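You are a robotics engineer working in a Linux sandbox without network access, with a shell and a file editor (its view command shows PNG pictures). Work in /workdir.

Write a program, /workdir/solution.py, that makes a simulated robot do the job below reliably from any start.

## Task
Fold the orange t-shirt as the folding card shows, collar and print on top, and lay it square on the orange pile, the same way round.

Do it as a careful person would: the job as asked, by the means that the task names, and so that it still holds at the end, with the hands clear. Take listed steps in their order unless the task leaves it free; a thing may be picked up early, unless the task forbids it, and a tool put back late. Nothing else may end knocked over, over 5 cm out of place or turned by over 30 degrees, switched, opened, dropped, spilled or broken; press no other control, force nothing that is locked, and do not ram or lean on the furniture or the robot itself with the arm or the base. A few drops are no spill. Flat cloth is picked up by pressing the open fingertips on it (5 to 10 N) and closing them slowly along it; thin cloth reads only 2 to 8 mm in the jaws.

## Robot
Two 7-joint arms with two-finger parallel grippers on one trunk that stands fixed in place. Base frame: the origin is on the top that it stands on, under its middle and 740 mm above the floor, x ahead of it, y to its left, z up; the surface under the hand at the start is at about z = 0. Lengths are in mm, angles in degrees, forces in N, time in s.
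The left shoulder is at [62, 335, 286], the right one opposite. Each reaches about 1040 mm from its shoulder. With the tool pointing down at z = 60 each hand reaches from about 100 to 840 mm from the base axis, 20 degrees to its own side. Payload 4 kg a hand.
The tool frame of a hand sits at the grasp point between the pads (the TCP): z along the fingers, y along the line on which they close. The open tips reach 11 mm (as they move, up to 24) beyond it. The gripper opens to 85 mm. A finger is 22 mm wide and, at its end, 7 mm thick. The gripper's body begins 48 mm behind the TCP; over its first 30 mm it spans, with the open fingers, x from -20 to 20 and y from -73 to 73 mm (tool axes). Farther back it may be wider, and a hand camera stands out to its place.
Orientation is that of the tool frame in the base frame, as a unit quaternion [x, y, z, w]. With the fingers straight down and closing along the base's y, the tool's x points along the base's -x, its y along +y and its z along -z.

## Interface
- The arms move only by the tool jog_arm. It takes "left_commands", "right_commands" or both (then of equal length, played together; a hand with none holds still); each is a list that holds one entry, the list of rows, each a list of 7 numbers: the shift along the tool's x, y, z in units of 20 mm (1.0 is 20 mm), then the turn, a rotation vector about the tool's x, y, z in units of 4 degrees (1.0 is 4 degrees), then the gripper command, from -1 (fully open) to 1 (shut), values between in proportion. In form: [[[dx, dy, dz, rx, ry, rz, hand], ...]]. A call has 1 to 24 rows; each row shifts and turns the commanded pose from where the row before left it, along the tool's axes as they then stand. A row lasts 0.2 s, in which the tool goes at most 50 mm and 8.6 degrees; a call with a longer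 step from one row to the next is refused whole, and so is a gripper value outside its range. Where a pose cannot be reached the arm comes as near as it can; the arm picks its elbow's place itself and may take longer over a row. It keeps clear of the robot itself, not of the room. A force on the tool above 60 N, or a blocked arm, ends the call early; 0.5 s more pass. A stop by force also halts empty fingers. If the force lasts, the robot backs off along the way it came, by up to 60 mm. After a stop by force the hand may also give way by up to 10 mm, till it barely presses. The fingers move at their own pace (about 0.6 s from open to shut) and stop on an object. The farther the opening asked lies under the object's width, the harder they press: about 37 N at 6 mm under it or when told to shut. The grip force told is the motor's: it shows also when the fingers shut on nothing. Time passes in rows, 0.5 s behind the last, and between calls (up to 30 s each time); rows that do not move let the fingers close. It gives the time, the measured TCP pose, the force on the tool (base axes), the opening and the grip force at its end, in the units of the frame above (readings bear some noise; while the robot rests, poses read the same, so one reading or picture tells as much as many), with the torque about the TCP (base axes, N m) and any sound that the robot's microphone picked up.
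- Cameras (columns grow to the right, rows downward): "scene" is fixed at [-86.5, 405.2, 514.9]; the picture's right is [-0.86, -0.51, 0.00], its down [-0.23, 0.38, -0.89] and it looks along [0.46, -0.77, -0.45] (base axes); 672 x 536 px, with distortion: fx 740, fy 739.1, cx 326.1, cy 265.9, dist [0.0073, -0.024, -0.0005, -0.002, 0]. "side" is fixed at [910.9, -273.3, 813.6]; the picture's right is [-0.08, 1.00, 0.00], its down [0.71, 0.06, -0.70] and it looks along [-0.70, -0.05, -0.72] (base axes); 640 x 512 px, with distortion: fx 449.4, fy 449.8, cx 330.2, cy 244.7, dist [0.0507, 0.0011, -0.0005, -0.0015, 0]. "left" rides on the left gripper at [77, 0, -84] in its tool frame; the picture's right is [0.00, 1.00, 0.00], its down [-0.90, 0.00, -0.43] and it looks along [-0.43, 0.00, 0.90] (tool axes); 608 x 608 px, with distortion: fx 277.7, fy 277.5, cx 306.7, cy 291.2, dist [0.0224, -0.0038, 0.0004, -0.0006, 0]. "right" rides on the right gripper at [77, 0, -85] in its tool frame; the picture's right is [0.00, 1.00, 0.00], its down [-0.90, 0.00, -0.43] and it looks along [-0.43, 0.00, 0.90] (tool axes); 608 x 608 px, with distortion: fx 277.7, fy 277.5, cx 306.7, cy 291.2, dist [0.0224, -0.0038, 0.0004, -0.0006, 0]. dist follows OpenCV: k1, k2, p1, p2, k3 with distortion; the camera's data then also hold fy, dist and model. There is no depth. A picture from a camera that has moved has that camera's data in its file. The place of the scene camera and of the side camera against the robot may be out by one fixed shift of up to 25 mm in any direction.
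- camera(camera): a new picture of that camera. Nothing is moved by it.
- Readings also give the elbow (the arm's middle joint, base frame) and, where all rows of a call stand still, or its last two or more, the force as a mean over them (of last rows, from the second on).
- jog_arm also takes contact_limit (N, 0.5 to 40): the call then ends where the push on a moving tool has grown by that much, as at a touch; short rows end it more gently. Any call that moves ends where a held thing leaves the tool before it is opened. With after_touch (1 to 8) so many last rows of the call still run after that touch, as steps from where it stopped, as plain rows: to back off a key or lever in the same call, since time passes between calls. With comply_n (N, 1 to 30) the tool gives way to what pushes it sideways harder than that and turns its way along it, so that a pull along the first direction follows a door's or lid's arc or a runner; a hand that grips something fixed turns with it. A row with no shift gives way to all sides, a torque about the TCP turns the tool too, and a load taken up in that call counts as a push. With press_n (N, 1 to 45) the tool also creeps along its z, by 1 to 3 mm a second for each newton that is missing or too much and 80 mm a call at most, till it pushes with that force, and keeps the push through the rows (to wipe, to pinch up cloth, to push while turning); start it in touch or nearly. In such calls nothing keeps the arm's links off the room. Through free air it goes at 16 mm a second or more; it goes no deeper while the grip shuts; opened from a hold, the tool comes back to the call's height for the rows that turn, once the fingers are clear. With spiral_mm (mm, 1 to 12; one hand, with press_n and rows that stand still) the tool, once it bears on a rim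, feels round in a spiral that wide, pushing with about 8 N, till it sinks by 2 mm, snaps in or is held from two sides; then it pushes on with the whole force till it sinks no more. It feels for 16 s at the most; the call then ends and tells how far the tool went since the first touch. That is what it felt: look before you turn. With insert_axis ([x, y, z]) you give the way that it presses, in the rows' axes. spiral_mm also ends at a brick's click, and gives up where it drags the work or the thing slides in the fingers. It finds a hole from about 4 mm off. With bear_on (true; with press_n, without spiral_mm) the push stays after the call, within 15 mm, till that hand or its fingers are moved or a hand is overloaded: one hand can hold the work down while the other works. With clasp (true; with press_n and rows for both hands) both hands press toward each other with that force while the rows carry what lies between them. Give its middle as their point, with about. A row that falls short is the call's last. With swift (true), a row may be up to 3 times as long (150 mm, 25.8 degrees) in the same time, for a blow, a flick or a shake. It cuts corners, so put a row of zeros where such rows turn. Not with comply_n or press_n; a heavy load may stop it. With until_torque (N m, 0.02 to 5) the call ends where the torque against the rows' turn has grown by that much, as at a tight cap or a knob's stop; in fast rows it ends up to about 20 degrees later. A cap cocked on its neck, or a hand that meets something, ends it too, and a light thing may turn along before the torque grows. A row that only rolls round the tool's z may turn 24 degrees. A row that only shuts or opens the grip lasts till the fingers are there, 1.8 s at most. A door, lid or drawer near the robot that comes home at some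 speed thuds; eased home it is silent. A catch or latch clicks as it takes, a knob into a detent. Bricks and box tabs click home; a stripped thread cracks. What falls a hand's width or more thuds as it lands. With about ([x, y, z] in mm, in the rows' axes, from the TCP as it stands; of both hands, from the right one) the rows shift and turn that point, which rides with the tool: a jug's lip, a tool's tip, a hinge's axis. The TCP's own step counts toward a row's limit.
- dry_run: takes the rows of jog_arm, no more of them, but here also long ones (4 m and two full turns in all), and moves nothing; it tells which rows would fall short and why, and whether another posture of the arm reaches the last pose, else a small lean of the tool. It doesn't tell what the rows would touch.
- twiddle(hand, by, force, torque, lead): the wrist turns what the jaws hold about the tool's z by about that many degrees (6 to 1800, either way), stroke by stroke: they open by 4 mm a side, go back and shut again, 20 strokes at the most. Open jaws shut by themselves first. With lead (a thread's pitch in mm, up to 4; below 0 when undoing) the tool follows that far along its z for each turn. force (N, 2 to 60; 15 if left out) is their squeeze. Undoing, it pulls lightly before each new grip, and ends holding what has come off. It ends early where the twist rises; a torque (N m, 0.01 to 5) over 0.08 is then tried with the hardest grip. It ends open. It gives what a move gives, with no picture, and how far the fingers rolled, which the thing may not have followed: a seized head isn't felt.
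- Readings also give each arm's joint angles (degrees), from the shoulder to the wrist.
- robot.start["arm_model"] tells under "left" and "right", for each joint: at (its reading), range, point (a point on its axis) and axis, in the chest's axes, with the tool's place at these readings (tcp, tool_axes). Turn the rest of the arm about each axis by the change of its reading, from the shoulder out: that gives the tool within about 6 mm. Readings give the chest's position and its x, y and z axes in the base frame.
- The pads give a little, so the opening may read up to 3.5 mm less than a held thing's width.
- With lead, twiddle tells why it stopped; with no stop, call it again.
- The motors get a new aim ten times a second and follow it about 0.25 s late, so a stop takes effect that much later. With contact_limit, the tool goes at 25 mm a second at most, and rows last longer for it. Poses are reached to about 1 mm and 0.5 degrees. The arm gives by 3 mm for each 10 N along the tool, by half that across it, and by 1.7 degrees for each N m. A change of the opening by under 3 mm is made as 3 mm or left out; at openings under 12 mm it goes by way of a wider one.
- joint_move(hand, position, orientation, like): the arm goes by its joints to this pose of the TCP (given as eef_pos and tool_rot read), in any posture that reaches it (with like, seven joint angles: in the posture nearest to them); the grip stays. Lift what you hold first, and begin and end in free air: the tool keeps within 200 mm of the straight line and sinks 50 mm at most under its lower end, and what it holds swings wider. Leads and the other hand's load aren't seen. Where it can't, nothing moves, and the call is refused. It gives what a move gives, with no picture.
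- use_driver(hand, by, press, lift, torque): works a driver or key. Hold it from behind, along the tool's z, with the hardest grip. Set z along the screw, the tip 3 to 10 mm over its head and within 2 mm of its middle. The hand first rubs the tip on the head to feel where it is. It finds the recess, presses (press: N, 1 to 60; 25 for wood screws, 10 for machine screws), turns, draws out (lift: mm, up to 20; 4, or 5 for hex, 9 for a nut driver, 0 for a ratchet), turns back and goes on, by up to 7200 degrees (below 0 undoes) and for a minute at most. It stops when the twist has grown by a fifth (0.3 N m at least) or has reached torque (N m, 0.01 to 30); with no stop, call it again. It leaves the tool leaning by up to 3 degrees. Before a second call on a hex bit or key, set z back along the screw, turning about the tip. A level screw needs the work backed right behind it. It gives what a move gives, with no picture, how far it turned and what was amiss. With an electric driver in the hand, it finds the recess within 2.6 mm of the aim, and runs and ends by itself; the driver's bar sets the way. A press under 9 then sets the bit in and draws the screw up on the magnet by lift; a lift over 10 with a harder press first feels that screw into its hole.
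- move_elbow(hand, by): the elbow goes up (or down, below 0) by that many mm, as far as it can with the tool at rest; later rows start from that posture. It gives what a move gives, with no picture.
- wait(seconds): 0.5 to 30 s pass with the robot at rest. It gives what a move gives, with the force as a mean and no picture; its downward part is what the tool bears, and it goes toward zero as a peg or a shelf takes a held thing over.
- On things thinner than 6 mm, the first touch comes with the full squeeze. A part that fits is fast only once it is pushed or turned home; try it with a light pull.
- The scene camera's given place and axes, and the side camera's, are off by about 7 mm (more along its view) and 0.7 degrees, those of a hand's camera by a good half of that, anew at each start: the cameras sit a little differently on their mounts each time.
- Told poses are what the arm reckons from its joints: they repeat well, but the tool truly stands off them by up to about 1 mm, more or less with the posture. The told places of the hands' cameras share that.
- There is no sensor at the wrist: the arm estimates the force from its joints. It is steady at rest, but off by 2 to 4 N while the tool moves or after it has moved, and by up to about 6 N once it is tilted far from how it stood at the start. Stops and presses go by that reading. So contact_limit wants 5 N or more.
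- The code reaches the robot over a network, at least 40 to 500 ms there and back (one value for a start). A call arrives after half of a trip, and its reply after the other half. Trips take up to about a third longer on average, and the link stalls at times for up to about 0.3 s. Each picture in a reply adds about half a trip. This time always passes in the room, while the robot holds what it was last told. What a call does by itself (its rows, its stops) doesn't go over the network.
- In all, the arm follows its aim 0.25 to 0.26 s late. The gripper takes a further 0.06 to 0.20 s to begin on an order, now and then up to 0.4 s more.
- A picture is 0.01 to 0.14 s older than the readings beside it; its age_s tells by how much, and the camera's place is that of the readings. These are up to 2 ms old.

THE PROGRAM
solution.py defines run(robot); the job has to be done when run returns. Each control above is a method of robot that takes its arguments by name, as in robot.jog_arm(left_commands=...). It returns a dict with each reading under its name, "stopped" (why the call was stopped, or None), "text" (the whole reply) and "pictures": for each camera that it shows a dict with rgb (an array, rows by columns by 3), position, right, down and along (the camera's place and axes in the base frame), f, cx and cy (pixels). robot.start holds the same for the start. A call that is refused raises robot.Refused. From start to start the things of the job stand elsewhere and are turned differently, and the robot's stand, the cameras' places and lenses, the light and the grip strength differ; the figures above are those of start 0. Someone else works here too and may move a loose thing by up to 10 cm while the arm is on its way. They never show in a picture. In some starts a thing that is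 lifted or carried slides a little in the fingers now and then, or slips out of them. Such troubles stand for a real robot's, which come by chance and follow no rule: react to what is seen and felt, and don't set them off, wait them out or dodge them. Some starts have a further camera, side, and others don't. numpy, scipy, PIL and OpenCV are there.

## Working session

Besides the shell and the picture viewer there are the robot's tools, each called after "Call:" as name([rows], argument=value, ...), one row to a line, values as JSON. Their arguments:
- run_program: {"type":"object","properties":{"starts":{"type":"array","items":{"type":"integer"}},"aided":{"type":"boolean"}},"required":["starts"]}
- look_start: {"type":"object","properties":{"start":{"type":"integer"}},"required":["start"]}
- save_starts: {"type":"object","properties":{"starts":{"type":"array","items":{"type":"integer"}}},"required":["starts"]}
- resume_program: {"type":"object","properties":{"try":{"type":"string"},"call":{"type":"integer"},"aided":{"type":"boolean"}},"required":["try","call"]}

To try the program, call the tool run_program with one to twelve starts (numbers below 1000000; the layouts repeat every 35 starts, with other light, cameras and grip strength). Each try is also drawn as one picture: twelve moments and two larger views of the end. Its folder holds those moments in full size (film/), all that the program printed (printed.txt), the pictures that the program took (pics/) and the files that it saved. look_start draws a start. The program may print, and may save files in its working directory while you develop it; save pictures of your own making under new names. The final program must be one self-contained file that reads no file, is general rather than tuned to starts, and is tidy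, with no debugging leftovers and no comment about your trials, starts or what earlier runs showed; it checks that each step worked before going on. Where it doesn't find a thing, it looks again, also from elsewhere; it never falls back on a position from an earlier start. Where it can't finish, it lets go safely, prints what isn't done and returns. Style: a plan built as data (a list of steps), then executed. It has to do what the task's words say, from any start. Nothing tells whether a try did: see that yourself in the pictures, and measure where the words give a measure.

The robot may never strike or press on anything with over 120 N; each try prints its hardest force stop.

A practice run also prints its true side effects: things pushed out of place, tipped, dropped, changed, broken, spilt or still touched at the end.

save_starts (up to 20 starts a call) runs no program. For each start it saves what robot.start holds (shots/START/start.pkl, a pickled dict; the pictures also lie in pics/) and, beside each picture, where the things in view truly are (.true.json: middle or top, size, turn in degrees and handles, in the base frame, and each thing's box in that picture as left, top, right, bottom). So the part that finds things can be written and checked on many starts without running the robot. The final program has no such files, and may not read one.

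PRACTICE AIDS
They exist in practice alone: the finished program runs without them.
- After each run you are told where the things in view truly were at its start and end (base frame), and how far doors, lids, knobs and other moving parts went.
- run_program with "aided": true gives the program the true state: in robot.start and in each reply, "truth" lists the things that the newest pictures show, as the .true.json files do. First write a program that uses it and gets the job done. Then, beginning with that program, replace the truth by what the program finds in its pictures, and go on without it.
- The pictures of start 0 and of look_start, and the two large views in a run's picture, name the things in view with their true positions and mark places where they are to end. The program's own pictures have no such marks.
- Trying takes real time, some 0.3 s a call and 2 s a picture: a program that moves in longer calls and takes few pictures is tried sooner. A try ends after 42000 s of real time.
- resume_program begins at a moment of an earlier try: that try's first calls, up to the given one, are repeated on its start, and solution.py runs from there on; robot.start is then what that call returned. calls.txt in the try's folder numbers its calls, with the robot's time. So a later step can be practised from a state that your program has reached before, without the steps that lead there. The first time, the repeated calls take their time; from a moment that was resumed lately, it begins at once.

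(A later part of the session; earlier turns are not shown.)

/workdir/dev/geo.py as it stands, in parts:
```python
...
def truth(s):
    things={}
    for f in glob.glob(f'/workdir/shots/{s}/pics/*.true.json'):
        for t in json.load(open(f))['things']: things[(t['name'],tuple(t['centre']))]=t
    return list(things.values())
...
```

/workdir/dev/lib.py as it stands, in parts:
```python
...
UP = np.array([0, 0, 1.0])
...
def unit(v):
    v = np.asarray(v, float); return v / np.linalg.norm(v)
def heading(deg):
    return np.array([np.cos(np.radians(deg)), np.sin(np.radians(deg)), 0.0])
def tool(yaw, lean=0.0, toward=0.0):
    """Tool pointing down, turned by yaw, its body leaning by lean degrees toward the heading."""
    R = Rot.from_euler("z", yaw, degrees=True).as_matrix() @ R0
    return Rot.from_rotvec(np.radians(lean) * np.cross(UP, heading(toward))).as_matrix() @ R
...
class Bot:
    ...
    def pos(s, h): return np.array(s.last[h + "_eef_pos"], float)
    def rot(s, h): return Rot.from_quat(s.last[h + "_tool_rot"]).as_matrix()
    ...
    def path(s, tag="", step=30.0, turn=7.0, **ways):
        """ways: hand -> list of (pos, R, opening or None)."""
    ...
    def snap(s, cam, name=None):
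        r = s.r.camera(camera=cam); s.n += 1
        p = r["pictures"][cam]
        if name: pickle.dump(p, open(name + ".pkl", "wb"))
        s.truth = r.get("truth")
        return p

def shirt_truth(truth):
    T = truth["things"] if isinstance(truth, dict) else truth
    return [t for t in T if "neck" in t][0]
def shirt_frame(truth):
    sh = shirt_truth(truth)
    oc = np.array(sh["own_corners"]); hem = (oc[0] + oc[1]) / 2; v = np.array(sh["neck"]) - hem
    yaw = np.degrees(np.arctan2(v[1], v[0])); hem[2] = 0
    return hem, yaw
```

View /workdir/view/a.png

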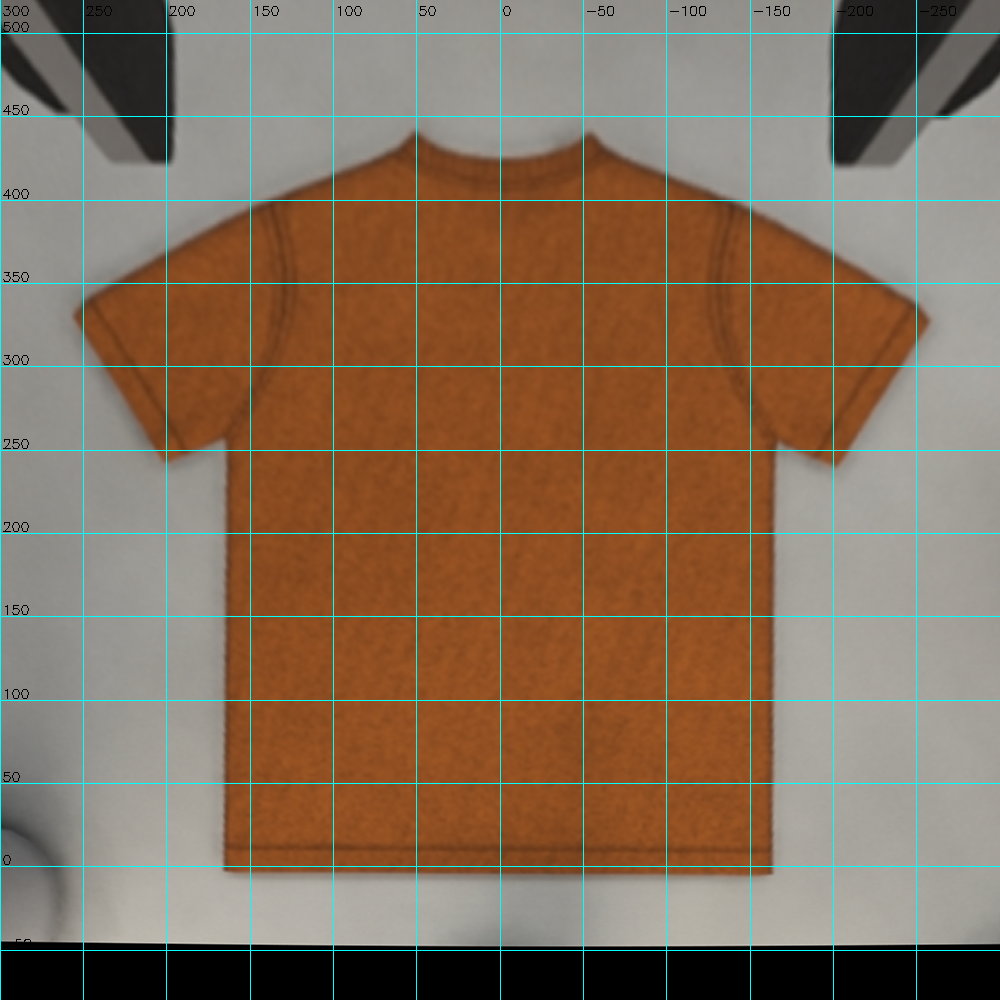

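```bash
cd /workdir; cat >> dev/lib.py <<'E'

CAM_POS = np.array([77.0, 0, -84.5]); CAM_AX = np.array([[0, 1, 0], [-0.902, 0, -0.431], [-0.431, 0, 0.902]]).T
def view_pose(eye, target, up=UP, aim=15.0):
    """Tool pose whose camera at eye sees the target aim degrees above the picture's middle (picture's up = up)."""
    a = unit(np.asarray(target, float) - eye); r = unit(np.cross(a, up)); d = np.cross(a, r)
    C = np.stack([r, d, a], 1) @ Rot.from_euler("x", -aim, degrees=True).as_matrix()
    U, _, V = np.linalg.svd(CAM_AX); R = C @ (U @ V).T
    return np.asarray(eye, float) - R @ CAM_POS, R
E
cat > dev/e2.py <<'E'
def run(robot):
    b = Bot(robot)
    hem, yaw = shirt_frame(robot.start["truth"])
    u, v = heading(yaw), heading(yaw + 90)
    P = lambda a, c, z: hem + a * u + c * v + z * UP
    g = (20, -160)
    b.path("over", step=45, left=[(P(*g, 120), tool(yaw), 50)], right=[(P(260, -200, 110), tool(yaw + 180 - 360 + 5, 45, yaw), 85)][:0] or [(P(300, -200, 250), tool(yaw - 90))])
    b.path("over", step=45, right=[(P(180, -160, 60), tool(yaw - 180, 35, yaw), 85)])
    b.path("down", left=[(P(*g, 30),)])
    b.snap("left"); b.snap("right")
    r = b.path("touch", left=[(P(*g, 10),)], contact_limit=6)
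    print(r["text"])
    b.snap("left"); b.snap("right")
    r = b.path("close", left=[(None, None, o) for o in [50, 50, 50, 45, 40, 35, 30, 25, 20, 15, 10, 5, 0, 0, 0]], press_n=7)
    print(r["text"])
    b.snap("left"); b.snap("right")
    b.path("lift", step=10, left=[(P(20, -150, 60),)])
    b.snap("left"); b.snap("right")
    print(b.truth)
    b.path("lift", step=10, left=[(P(20, -90, 80),), (P(20, -30, 35),)])
    b.snap("left"); b.snap("right")
    print(b.truth)
    b.path("open", step=10, left=[(None, None, 30), (None, None, 30), (None, None, 30), (P(20, -30, 100),)])
    b.snap("left"); b.snap("right")
    print(b.truth)
E
cat dev/lib.py dev/e2.py > solution.py
cat > dev/pics.py <<'E'
import sys, glob, cv2, numpy as np, os
# usage: pics.py run cols size pattern...
run=sys.argv[1]; cols=int(sys.argv[2]); sz=int(sys.argv[3])
run=sorted(glob.glob(f'runs/{run}*'))[-1]
fs=[]
for p in sys.argv[4:] or ['*']: fs+=sorted(f for f in glob.glob(f'{run}/pics/{p}.png') if not os.path.basename(f).startswith('000'))
ims=[]
for f in fs:
    im=cv2.imread(f); k=sz/max(im.shape[:2]); im=cv2.resize(im,None,fx=k,fy=k,interpolation=cv2.INTER_AREA if k<1 else cv2.INTER_CUBIC)
    o=np.zeros((sz,sz,3),np.uint8); o[:im.shape[0],:im.shape[1]]=im[:sz,:sz]
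    cv2.putText(o,os.path.basename(f)[:-4],(5,18),0,0.6,(0,255,0),2); ims.append(o)
while len(ims)%cols: ims.append(np.zeros_like(ims[0]))
cv2.imwrite('view/a.png',np.vstack([np.hstack(ims[i:i+cols]) for i in range(0,len(ims),cols)]))
E
```

```text
(no output)
```

Call:
run_program(starts=[9], aided=true)

```text
start 9: the program ran to its end; ended at 25 s after 20 calls; force stops 0; side effects: none; picture: runs/005_start9/film.png
truly, at the start (base frame, mm): orange t-shirt middle [432.0, 35.0, 2.0], its own corners (two of the hem, then the upper outer ends) [[193.0, -121.0, 2.0], [209.0, 212.0, 2.0], [559.0, 281.0, 3.0], [535.0, -223.0, 3.0]], the middle of its top edge [635.0, 25.0, 2.0], 100% lying open; folded orange t-shirt middle [295.0, -418.0, 52.0], turned -102.0 degrees; folded orange t-shirt middle [300.0, -421.0, 31.0], turned -101.0 degrees; tissue carton middle [680.0, 470.0, 40.0], turned -95.0 degrees; folded orange t-shirt middle [293.0, -424.0, 10.0], turned -104.0 degrees
truly, at the end (base frame, mm): orange t-shirt middle [418.0, 37.0, 4.0], its own corners (two of the hem, then the upper outer ends) [[198.0, 13.0, 20.0], [193.0, 196.0, 2.0], [542.0, 274.0, 2.0], [485.0, -206.0, 2.0]], the middle of its top edge [622.0, 19.0, 2.0], 91% lying open; folded orange t-shirt middle [300.0, -421.0, 31.0], turned -101.0 degrees; folded orange t-shirt middle [295.0, -418.0, 52.0], turned -102.0 degrees; folded orange t-shirt middle [293.0, -424.0, 10.0], turned -104.0 degrees
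228.0, 2.0]], 'lies_open': 1.0, 'neck': [627.0, 24.0, 2.0]}, {'name': 'folded orange t-shirt', 'centre': [300.0, -421.0, 31.0], 'size': [189.0, 229.0, 21.0], 'yaw': -101.0, 'tilt': 0, 'foot_top_z': [18.0, 43.0]}, {'name': 'folded orange t-shirt', 'centre': [295.0, -418.0, 52.0], 'size': [189.0, 229.0, 21.0], 'yaw': -102.0, 'tilt': 0, 'foot_top_z': [42.0, 62.0]}, {'name': 'folded orange t-shirt', 'centre': [293.0, -424.0, 10.0], 'size': [189.0, 229.0, 21.0], 'yaw': -104.0, 'tilt': 0, 'foot_top_z': [-2.0, 22.0]}]
[15] jog_arm lift (126.9s) t=21.6 stop=None | l [219.4  14.7  35.3] F[-0.8  0.   0.9] o4.1 g18.1 j[ 32  43 -45 123  54  36  67] | r [ 373.7 -123.4   60.5] F[ 1.8  0.2 -0.2] o85.3 g0.0 j[ 21  50  -2  89 -13  73 -17]
[{'name': 'orange t-shirt', 'centre': [417.0, 38.0, 4.0], 'corners': [[633.0, -37.0, 2.0], [532.0, 282.0, 3.0], [193.0, 195.0, 2.0], [473.0, -210.0, 3.0]], 'top_z': 28.0, 'own_corners': [[200.0, 15.0, 12.0], [193.0, 195.0, 2.0], [542.0, 274.0, 2.0], [485.0, -206.0, 2.0]], 'lies_open': 0.91, 'neck': [622.0, 19.0, 2.0]}, {'name': 'folded orange t-shirt', 'centre': [300.0, -421.0, 31.0], 'size': [189.0, 229.0, 21.0], 'yaw': -101.0, 'tilt': 0, 'foot_top_z': [18.0, 43.0]}, {'name': 'folded orange t-shirt', 'centre': [295.0, -418.0, 52.0], 'size': [189.0, 229.0, 21.0], 'yaw': -102.0, 'tilt': 0, 'foot_top_z': [42.0, 62.0]}, {'name': 'folded orange t-shirt', 'centre': [293.0, -424.0, 10.0], 'size': [189.0, 229.0, 21.0], 'yaw': -104.0, 'tilt': 0, 'foot_top_z': [-2.0, 22.0]}]
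[18] jog_arm open (33.8s) t=24.9 stop=None | l [219.   14.6  99.8] F[-1.1  0.4 -0.4] o30.0 g0.1 j[ 25  37 -55 120  43  46  76] | r [ 373.7 -123.4   60.5] F[ 1.9  0.2 -0.1] o85.3 g0.0 j[ 21  50  -2  89 -13  73 -17]
[{'name': 'orange t-shirt', 'centre': [418.0, 37.0, 4.0], 'corners': [[633.0, -37.0, 2.0], [532.0, 282.0, 3.0], [193.0, 196.0, 2.0], [473.0, -210.0, 3.0]], 'top_z': 27.0, 'own_corners': [[198.0, 13.0, 20.0], [193.0, 196.0, 2.0], [542.0, 274.0, 2.0], [485.0, -206.0, 2.0]], 'lies_open': 0.91, 'neck': [622.0, 19.0, 2.0]}, {'name': 'folded orange t-shirt', 'centre': [300.0, -421.0, 31.0], 'size': [189.0, 229.0, 21.0], 'yaw': -101.0, 'tilt': 0, 'foot_top_z': [18.0, 43.0]}, {'name': 'folded orange t-shirt', 'centre': [295.0, -418.0, 52.0], 'size': [189.0, 229.0, 21.0], 'yaw': -102.0, 'tilt': 0, 'foot_top_z': [42.0, 62.0]}, {'name': 'folded orange t-shirt', 'centre': [293.0, -424.0, 10.0], 'size': [189.0, 229.0, 21.0], 'yaw': -104.0, 'tilt': 0, 'foot_top_z': [-2.0, 22.0]}]
```

```bash
cd /workdir; grep '^\[[0-9]' runs/005_start9/printed.txt | cut -c1-150; grep -A3 -i 'stop\|press' runs/005_start9/printed.txt | grep -v '^\[' | cut -c1-300 | head -20; python3 dev/pics.py 005 4 480 '*_left' '*_right'
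```

```text
[1] jog_arm over (3.5s) t=4.0 stop=None | l [ 213.2 -114.8  119.9] F[ 0.3  0.6 -0.9] o49.1 g0.1 j[ 40  45 -52  96  41  59  77] | r [ 491.5 -168.4  248
[2] jog_arm over (2.8s) t=7.5 stop=None | l [ 213.3 -114.7  120. ] F[ 0.1  0.5 -0.9] o49.1 g0.0 j[ 40  45 -52  96  41  59  77] | r [ 374.2 -123.    60
[3] jog_arm down (4.2s) t=8.9 stop=None | l [ 213.  -115.2   29.5] F[-0.2 -0.2  0. ] o49.1 g0.0 j[ 43  53 -46 100  50  49  70] | r [ 373.7 -123.4   60
[6] jog_arm touch (17.0s) t=10.4 stop=stopped in row 1 (left hand): the force on the tool changed by as much as was asked; the commanded pose now lies
[9] jog_arm close (123.5s) t=16.1 stop=None | l [ 213.7 -115.9   26.1] F[-1.3  1.1  6.9] o4.1 g19.2 j[ 44  54 -45 100  50  49  70] | r [ 373.7 -123.4 
[12] jog_arm lift (55.5s) t=17.8 stop=None | l [ 213.8 -104.7   56.8] F[-0.8  0.4 -0.7] o4.1 g19.4 j[ 41  50 -48 101  47  51  72] | r [ 373.7 -123.4  
[15] jog_arm lift (126.9s) t=21.6 stop=None | l [219.4  14.7  35.3] F[-0.8  0.   0.9] o4.1 g18.1 j[ 32  43 -45 123  54  36  67] | r [ 373.7 -123.4   6
[18] jog_arm open (33.8s) t=24.9 stop=None | l [219.   14.6  99.8] F[-1.1  0.4 -0.4] o30.0 g0.1 j[ 25  37 -55 120  43  46  76] | r [ 373.7 -123.4   60
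t: 10.4
left_eef_pos: [213.2, -115.8, 23.7]
left_tool_rot: [0.021, 1.0, 0.001, 0.001]
--
stopped in row 1 (left hand): the force on the tool changed by as much as was asked; the commanded pose now lies on the row's line, as far along as the tool got
t: 16.1
left_eef_pos: [213.7, -115.9, 26.1]
left_tool_rot: [0.023, 1.0, 0.0, 0.003]
--
```

View /workdir/view/a.png

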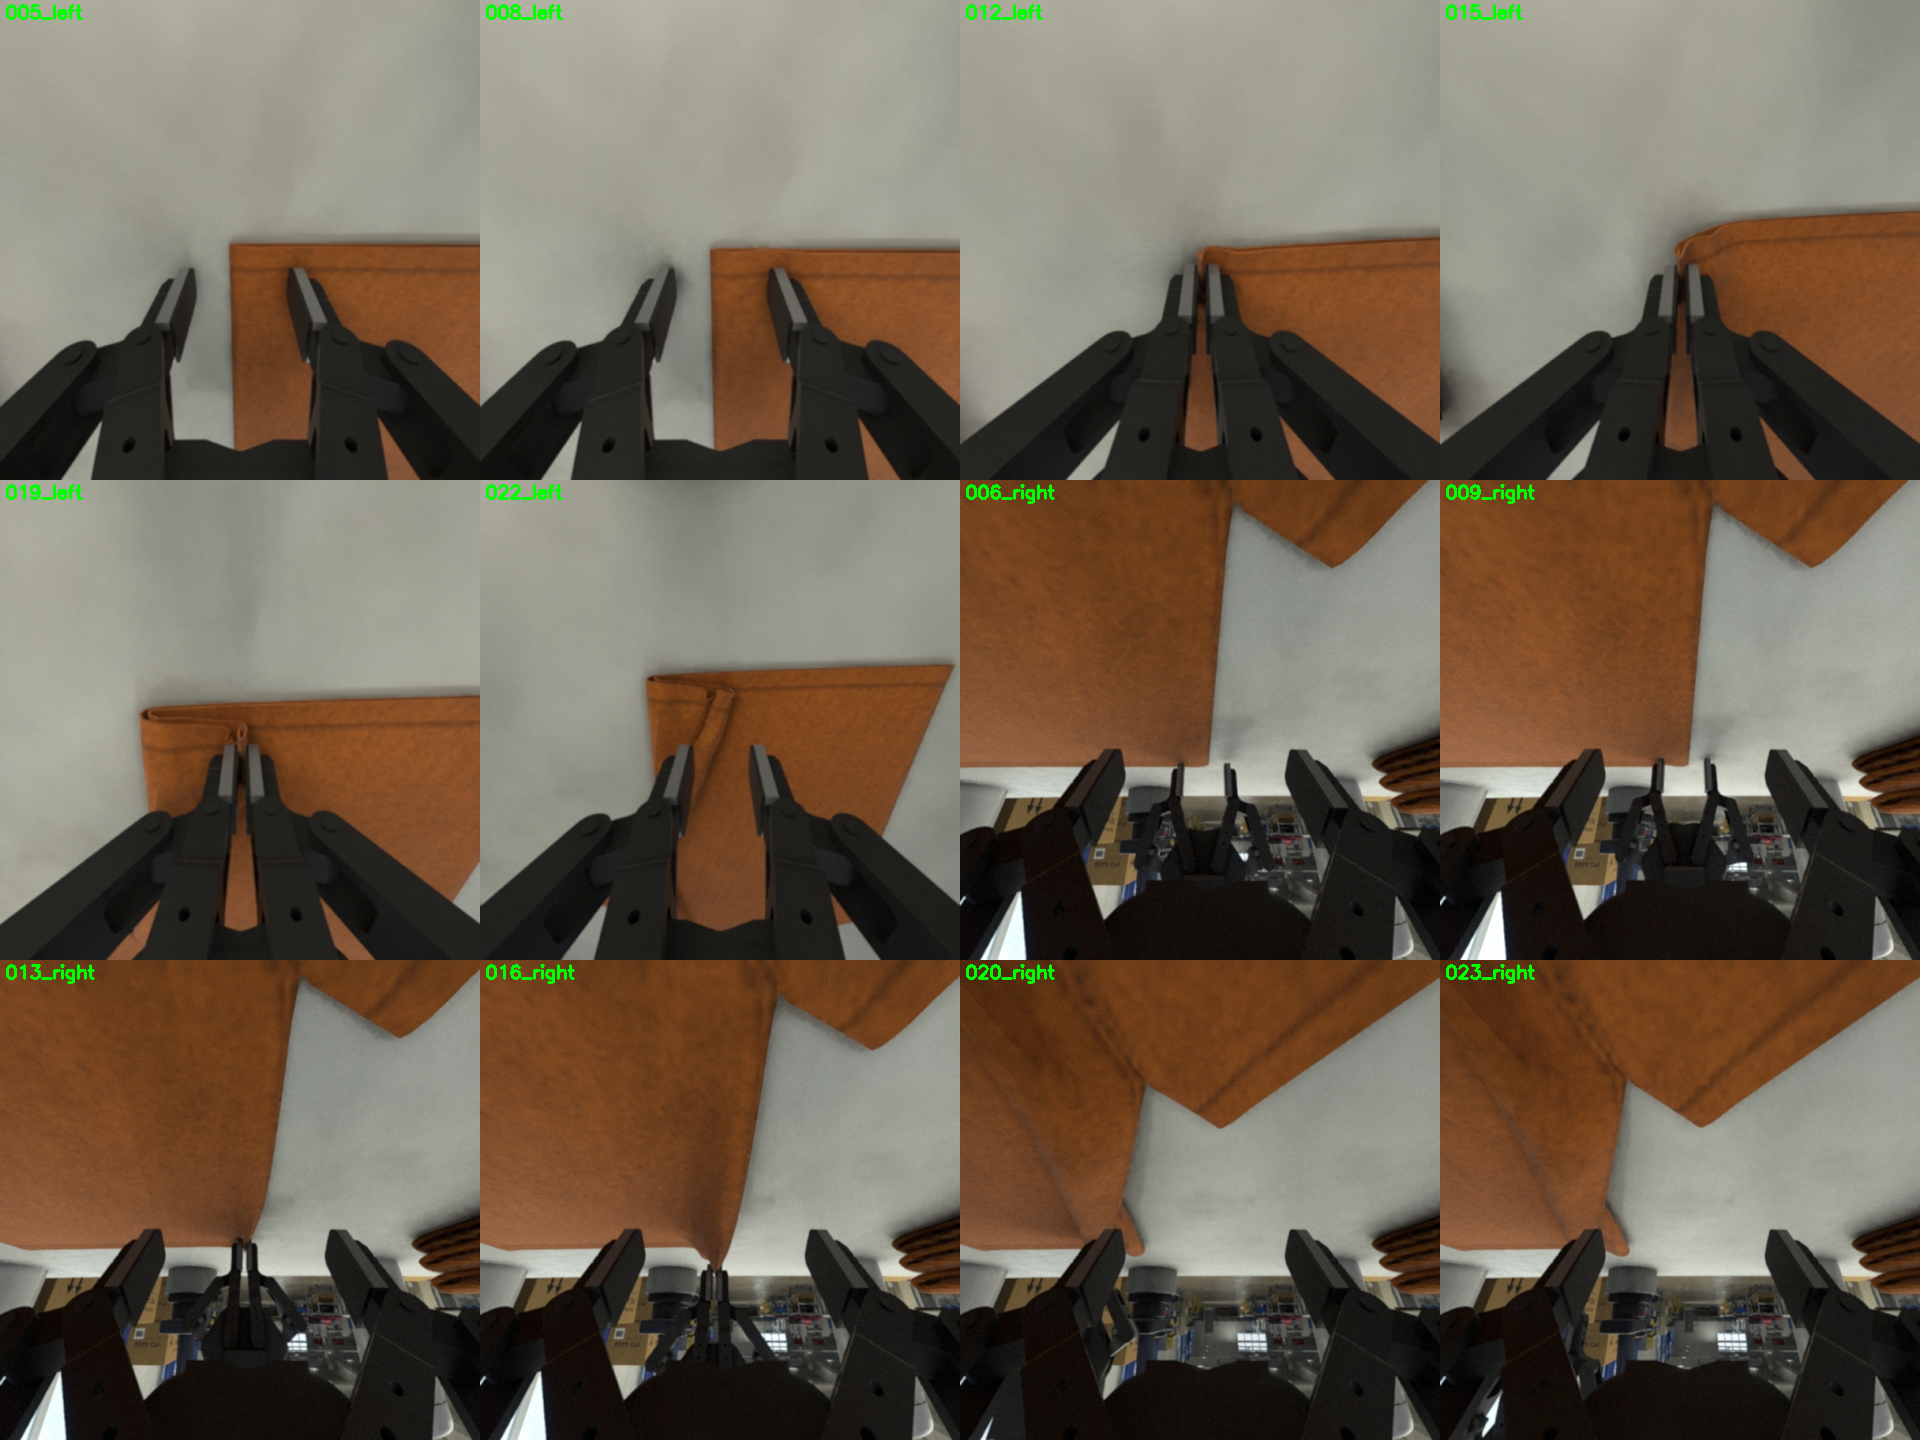

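```bash
cd /workdir; python3 -c "
import cv2,numpy as np
ims=[]
for n,(x,y) in [('012_left',(310,330)),('015_left',(310,320)),('019_left',(260,310)),('022_left',(280,300))]:
    im=cv2.imread(f'runs/005_start9/pics/{n}.png')[y-70:y+70,x-110:x+110]
    im=(255*(im/255.)**0.8).astype(np.uint8)
    ims.append(cv2.resize(im,None,fx=4,fy=4,interpolation=cv2.INTER_CUBIC))
cv2.imwrite('view/a.png',np.vstack([np.hstack(ims[:2]),np.hstack(ims[2:])]))
"; grep "^\[{" runs/005_start9/printed.txt | cut -c1-400
```

```text
[{'name': 'orange t-shirt', 'centre': [424.0, 25.0, 3.0], 'corners': [[535.0, -228.0, 2.0], [539.0, 277.0, 2.0], [193.0, 190.0, 2.0], [194.0, -105.0, 33.0]], 'top_z': 44.0, 'own_corners': [[194.0, -105.0, 33.0], [193.0, 190.0, 2.0], [539.0, 277.0, 2.0], [535.0, -228.0, 2.0]], 'lies_open': 1.0, 'neck': [627.0, 24.0, 2.0]}, {'name': 'folded orange t-shirt', 'centre': [300.0, -421.0, 31.0], 'size': [
[{'name': 'orange t-shirt', 'centre': [417.0, 38.0, 4.0], 'corners': [[633.0, -37.0, 2.0], [532.0, 282.0, 3.0], [193.0, 195.0, 2.0], [473.0, -210.0, 3.0]], 'top_z': 28.0, 'own_corners': [[200.0, 15.0, 12.0], [193.0, 195.0, 2.0], [542.0, 274.0, 2.0], [485.0, -206.0, 2.0]], 'lies_open': 0.91, 'neck': [622.0, 19.0, 2.0]}, {'name': 'folded orange t-shirt', 'centre': [300.0, -421.0, 31.0], 'size': [189
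[{'name': 'orange t-shirt', 'centre': [418.0, 37.0, 4.0], 'corners': [[633.0, -37.0, 2.0], [532.0, 282.0, 3.0], [193.0, 196.0, 2.0], [473.0, -210.0, 3.0]], 'top_z': 27.0, 'own_corners': [[198.0, 13.0, 20.0], [193.0, 196.0, 2.0], [542.0, 274.0, 2.0], [485.0, -206.0, 2.0]], 'lies_open': 0.91, 'neck': [622.0, 19.0, 2.0]}, {'name': 'folded orange t-shirt', 'centre': [300.0, -421.0, 31.0], 'size': [189
```

View /workdir/view/a.png

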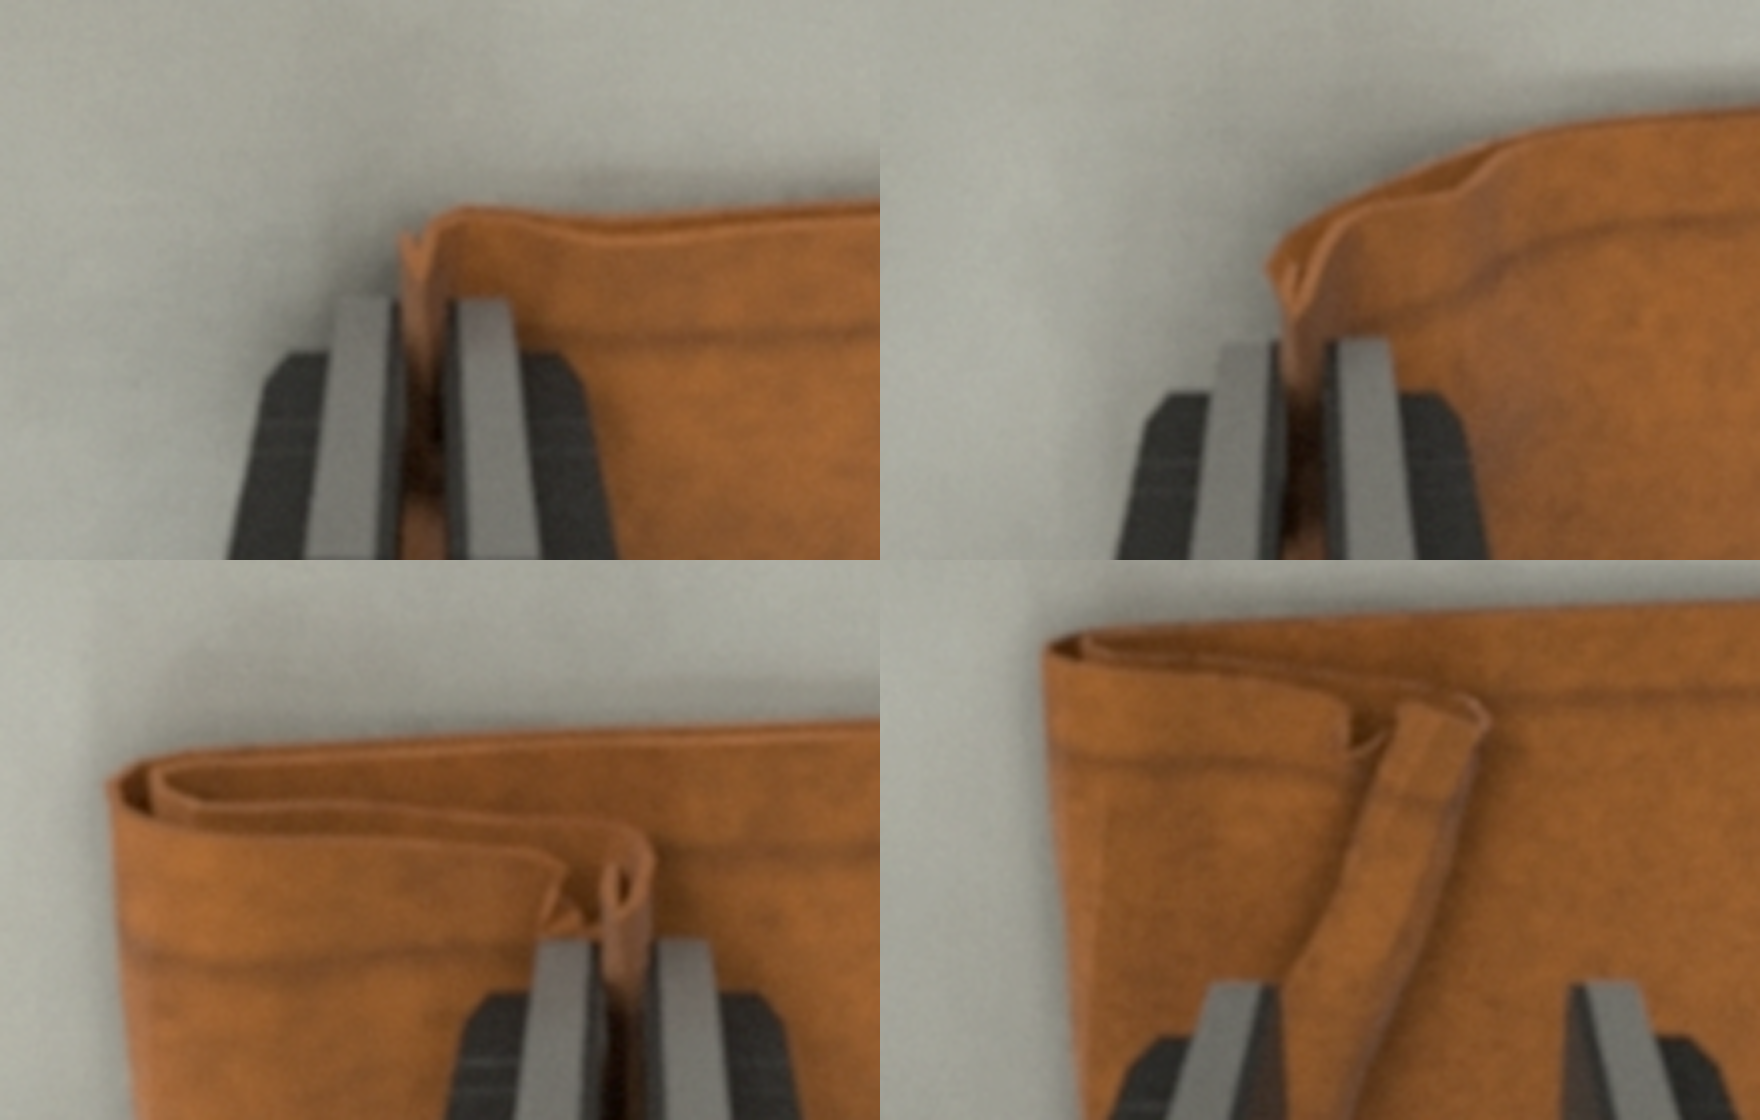

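Call:
save_starts(starts=[44,79,114,149,184,219])

```text
shots/44: start.pkl, pics/000_scene.true.json, pics/000_right.true.json, pics/000_left.true.json, pics/000_side.true.json
shots/79: start.pkl, pics/000_scene.true.json, pics/000_right.true.json, pics/000_left.true.json, pics/000_side.true.json
shots/114: start.pkl, pics/000_scene.true.json, pics/000_right.true.json, pics/000_left.true.json, pics/000_side.true.json
shots/149: start.pkl, pics/000_scene.true.json, pics/000_right.true.json, pics/000_left.true.json, pics/000_side.true.json
shots/184: start.pkl, pics/000_scene.true.json, pics/000_right.true.json, pics/000_left.true.json, pics/000_side.true.json
shots/219: start.pkl, pics/000_scene.true.json, pics/000_right.true.json, pics/000_left.true.json, pics/000_side.true.json
```

```bash
cd /workdir; python3 -c "
import sys; sys.path.insert(0,'dev')
from geo import *
for s in [9,44,79,114,149,184,219]:
    d=pickle.load(open(f'shots/{s}/start.pkl','rb'))
    print(s,list(d['pictures']),d['left_eef_pos'],d['pictures']['scene']['position'],d['pictures']['scene']['f'],d['pictures']['left']['f'],d['pictures']['left']['rgb'].shape,[(t['centre'],t.get('yaw')) for t in truth(s) if 'neck' in t or t['centre'][2]==52])
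for s in range(35):
    d=pickle.load(open(f'shots/{s}/start.pkl','rb')); p=d['pictures']['left']
    print(s,p['f'],p['cx'],p['cy'],p['rgb'].shape,np.round(p['position']-d['left_eef_pos'],1),p['along'])
" | head -20
```

```text
9 ['scene', 'right', 'left', 'side'] [499.9, 213.0, 296.1] [   16.  -1448.3   445. ] 740.0 277.7 (608, 608, 3) [([432.0, 35.0, 2.0], None), ([295.0, -418.0, 52.0], -102.0)]
44 ['scene', 'right', 'left', 'side'] [516.1, 275.7, 299.1] [  175.  -1130.9   374.1] 740.0 277.7 (608, 608, 3) [([432.0, 35.0, 2.0], None), ([295.0, -418.0, 52.0], -102.0)]
79 ['scene', 'right', 'left', 'side'] [492.1, 231.1, 241.7] [-279.7 -867.8  489.3] 599.1 277.7 (608, 608, 3) [([432.0, 35.0, 2.0], None), ([295.0, -418.0, 52.0], -102.0)]
114 ['scene', 'right', 'left', 'side'] [431.0, 160.1, 291.6] [ -342.9 -1279.    481.4] 740.0 277.7 (608, 608, 3) [([432.0, 35.0, 2.0], None), ([295.0, -418.0, 52.0], -102.0)]
149 ['scene', 'right', 'left', 'side'] [438.3, 138.8, 284.0] [-93.9 423.2 518.9] 740.0 277.7 (608, 608, 3) [([432.0, 35.0, 2.0], None), ([295.0, -418.0, 52.0], -102.0)]
184 ['scene', 'right', 'left', 'side'] [518.1, 165.5, 234.6] [-249.4  352.2  460.3] 740.0 277.7 (608, 608, 3) [([432.0, 35.0, 2.0], None), ([295.0, -418.0, 52.0], -102.0)]
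219 ['scene', 'right', 'left', 'side'] [518.4, 164.4, 248.5] [-273.1  342.   427.7] 740.0 277.7 (608, 608, 3) [([432.0, 35.0, 2.0], None), ([295.0, -418.0, 52.0], -102.0)]
0 277.7 306.7 291.2 (608, 608, 3) [-76.8   1.2  84.9] [ 0.4312 -0.0015 -0.9022]
1 277.7 306.7 291.2 (608, 608, 3) [-76.9   1.   85. ] [ 4.299e-01  1.000e-04 -9.028e-01]
2 277.7 306.7 291.2 (608, 608, 3) [-76.8   1.4  84.9] [ 0.4299 -0.0016 -0.9029]
3 277.7 306.7 291.2 (608, 608, 3) [-76.9   1.1  84.9] [ 4.309e-01  5.000e-04 -9.025e-01]
4 277.7 306.7 291.2 (608, 608, 3) [-76.8   0.9  84.9] [ 0.4298  0.0015 -0.903 ]
5 277.7 306.7 291.2 (608, 608, 3) [-76.7   1.7  84.9] [ 0.4314 -0.0057 -0.9022]
6 277.7 306.7 291.2 (608, 608, 3) [-77.1   1.2  85. ] [ 4.306e-01 -8.000e-04 -9.026e-01]
7 277.7 306.7 291.2 (608, 608, 3) [-76.7   0.7  85.2] [ 0.43    0.0031 -0.9028]
8 277.7 306.7 291.2 (608, 608, 3) [-76.6   1.1  84.9] [ 0.4315  0.     -0.9021]
9 277.7 306.7 291.2 (608, 608, 3) [-76.7   1.4  84.9] [ 4.305e-01  4.000e-04 -9.026e-01]
10 277.7 306.7 291.2 (608, 608, 3) [-76.7   0.4  85. ] [ 0.4271  0.0027 -0.9042]
11 277.7 306.7 291.2 (608, 608, 3) [-76.7   1.4  85. ] [ 0.43   -0.0015 -0.9028]
12 277.7 306.7 291.2 (608, 608, 3) [-76.7   1.2  85. ] [ 4.312e-01  9.000e-04 -9.022e-01]
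```

```bash
cd /workdir; cat >> dev/lib.py <<'E'

def tip_len(o):
    return 24.3 - 57.15 * (1 - np.sqrt(1 - ((o / 2 - 5.7) / 57.15) ** 2))
def turn(axis, deg):
    return Rot.from_rotvec(np.radians(deg) * unit(axis)).as_matrix()
def at_tip(p, R, o):
    """Waypoint with the fingertips' middle over p and their lowest corner at p's height."""
    low = 11 * abs(R[2, 0]) + (o / 2 + 7) * abs(R[2, 1])
    return (np.asarray(p, float) + low * UP - tip_len(o) * R[:, 2], R, o)
def brief(b):
    sh = shirt_truth(b.last["truth"])
    hem, yaw = b.frame
    f = lambda p: [int(round((np.array(p) - hem) @ a)) for a in (heading(yaw), heading(yaw + 90), UP)]
    print("   TRUTH own", [f(p) for p in sh["own_corners"]], "corners", [f(p) for p in sh["corners"]], "neck", f(sh["neck"]), "top", sh["top_z"], "open", sh["lies_open"], {k: v for k, v in sh.items() if k not in ("own_corners", "corners", "neck", "top_z", "lies_open", "name")})
E
cat > dev/e3.py <<'E'
VAR = {499.9: dict(bite=20, lean=0, sweep=True, pitch=0),
       516.1: dict(bite=11, lean=35, sweep=True, pitch=15),
       492.1: dict(bite=20, lean=40, sweep=False, pitch=15),
       431.0: dict(bite=11, lean=0, sweep=True, pitch=0)}
def run(robot):
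    b = Bot(robot); print("wall", time.time())
    V = VAR[robot.start["left_eef_pos"][0]]; print(V)
    hem, yaw = b.frame = shirt_frame(robot.start["truth"])
    u, v = heading(yaw), heading(yaw + 90)
    P = lambda a, c, z: hem + a * u + c * v + z * UP
    side = -1; F = 90
    bite = V["bite"]
    G = {"left": (18, 165 - bite, turn(v, V["pitch"]) @ tool(yaw), bite + 10), "right": (322, 250 - bite - 4, tool(yaw), bite + 20)}
    def pinch(h, z, o):
        a, s, R, _ = G[h]
        return at_tip(P(a, side * (s + o / 2), z), R, o)
    b.path("over", step=45, **{h: [pinch(h, 80, G[h][3]), pinch(h, 8, G[h][3])] for h in G})
    b.path("close", press_n=7, **{h: [(b.pos(h) - side * v * G[h][3] * f / 2, None, G[h][3] * (1 - f)) for f in (0, .25, .5, .75, 1, 1)] for h in G})
    b.snap("left"); b.snap("right"); brief(b)
    ways = {h: [] for h in G}
    for t in np.linspace(0, np.pi, 13)[1:]:
        for h in G:
            a, s, R, _ = G[h]; L = s - F
            x, z = np.cos(t), np.sin(t); k = (abs(x) ** 1.5 + z ** 1.5) ** (1 / 1.5)
            f = t / np.pi
            Q = turn(u, side * V["lean"] * np.clip(2 * f - 0.6, 0, 1.4) / 1.4) @ R
            ways[h].append(at_tip(P(a, side * (F + L * x / k - 3 * f), 2 + 10 * f + 0.85 * L * z / k), Q, 0))
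    b.path("fold", step=45, turn=8.5, **ways)
    b.snap("left"); b.snap("right"); brief(b)
    if V["sweep"]:
        w = {}
        for h in G:
            p, R = b.pos(h), b.rot(h)
            q = p - side * v * 12 + UP * 12 * abs(R[2, 1]) 
            w[h] = [(q, R, 25), (q, R, 25), (q - side * v * 20, R, 25), (q - side * v * 40, R, 25), (q - side * v * 50 + UP * 30, R, 25), (q - side * v * 50 + UP * 70, R, 25)]
    else:
        w = {}
        for h in G:
            p, R = b.pos(h), b.rot(h)
            w[h] = [(p + UP * 5, R, 20), (p + UP * 5, R, 20), (p - R[:, 2] * 20 - side * v * 15, R, 20), (p - R[:, 2] * 60 - side * v * 15 + UP * 20, R, 20)]
    b.path("release", step=45, **w)
    b.snap("left"); b.snap("right"); brief(b)
    b.path("look", step=48, left=[(P(150, 150, 250), tool(yaw), 85), (P(300, 300, 300), tool(yaw), 85)], right=[(P(300, -50, 250), tool(yaw), 85), (P(200, 0, 300), tool(yaw), 85)])
    b.snap("right", "top"); brief(b); print("wall", time.time())
E
cat dev/lib.py dev/e3.py > solution.py
```

```text
(no output)
```

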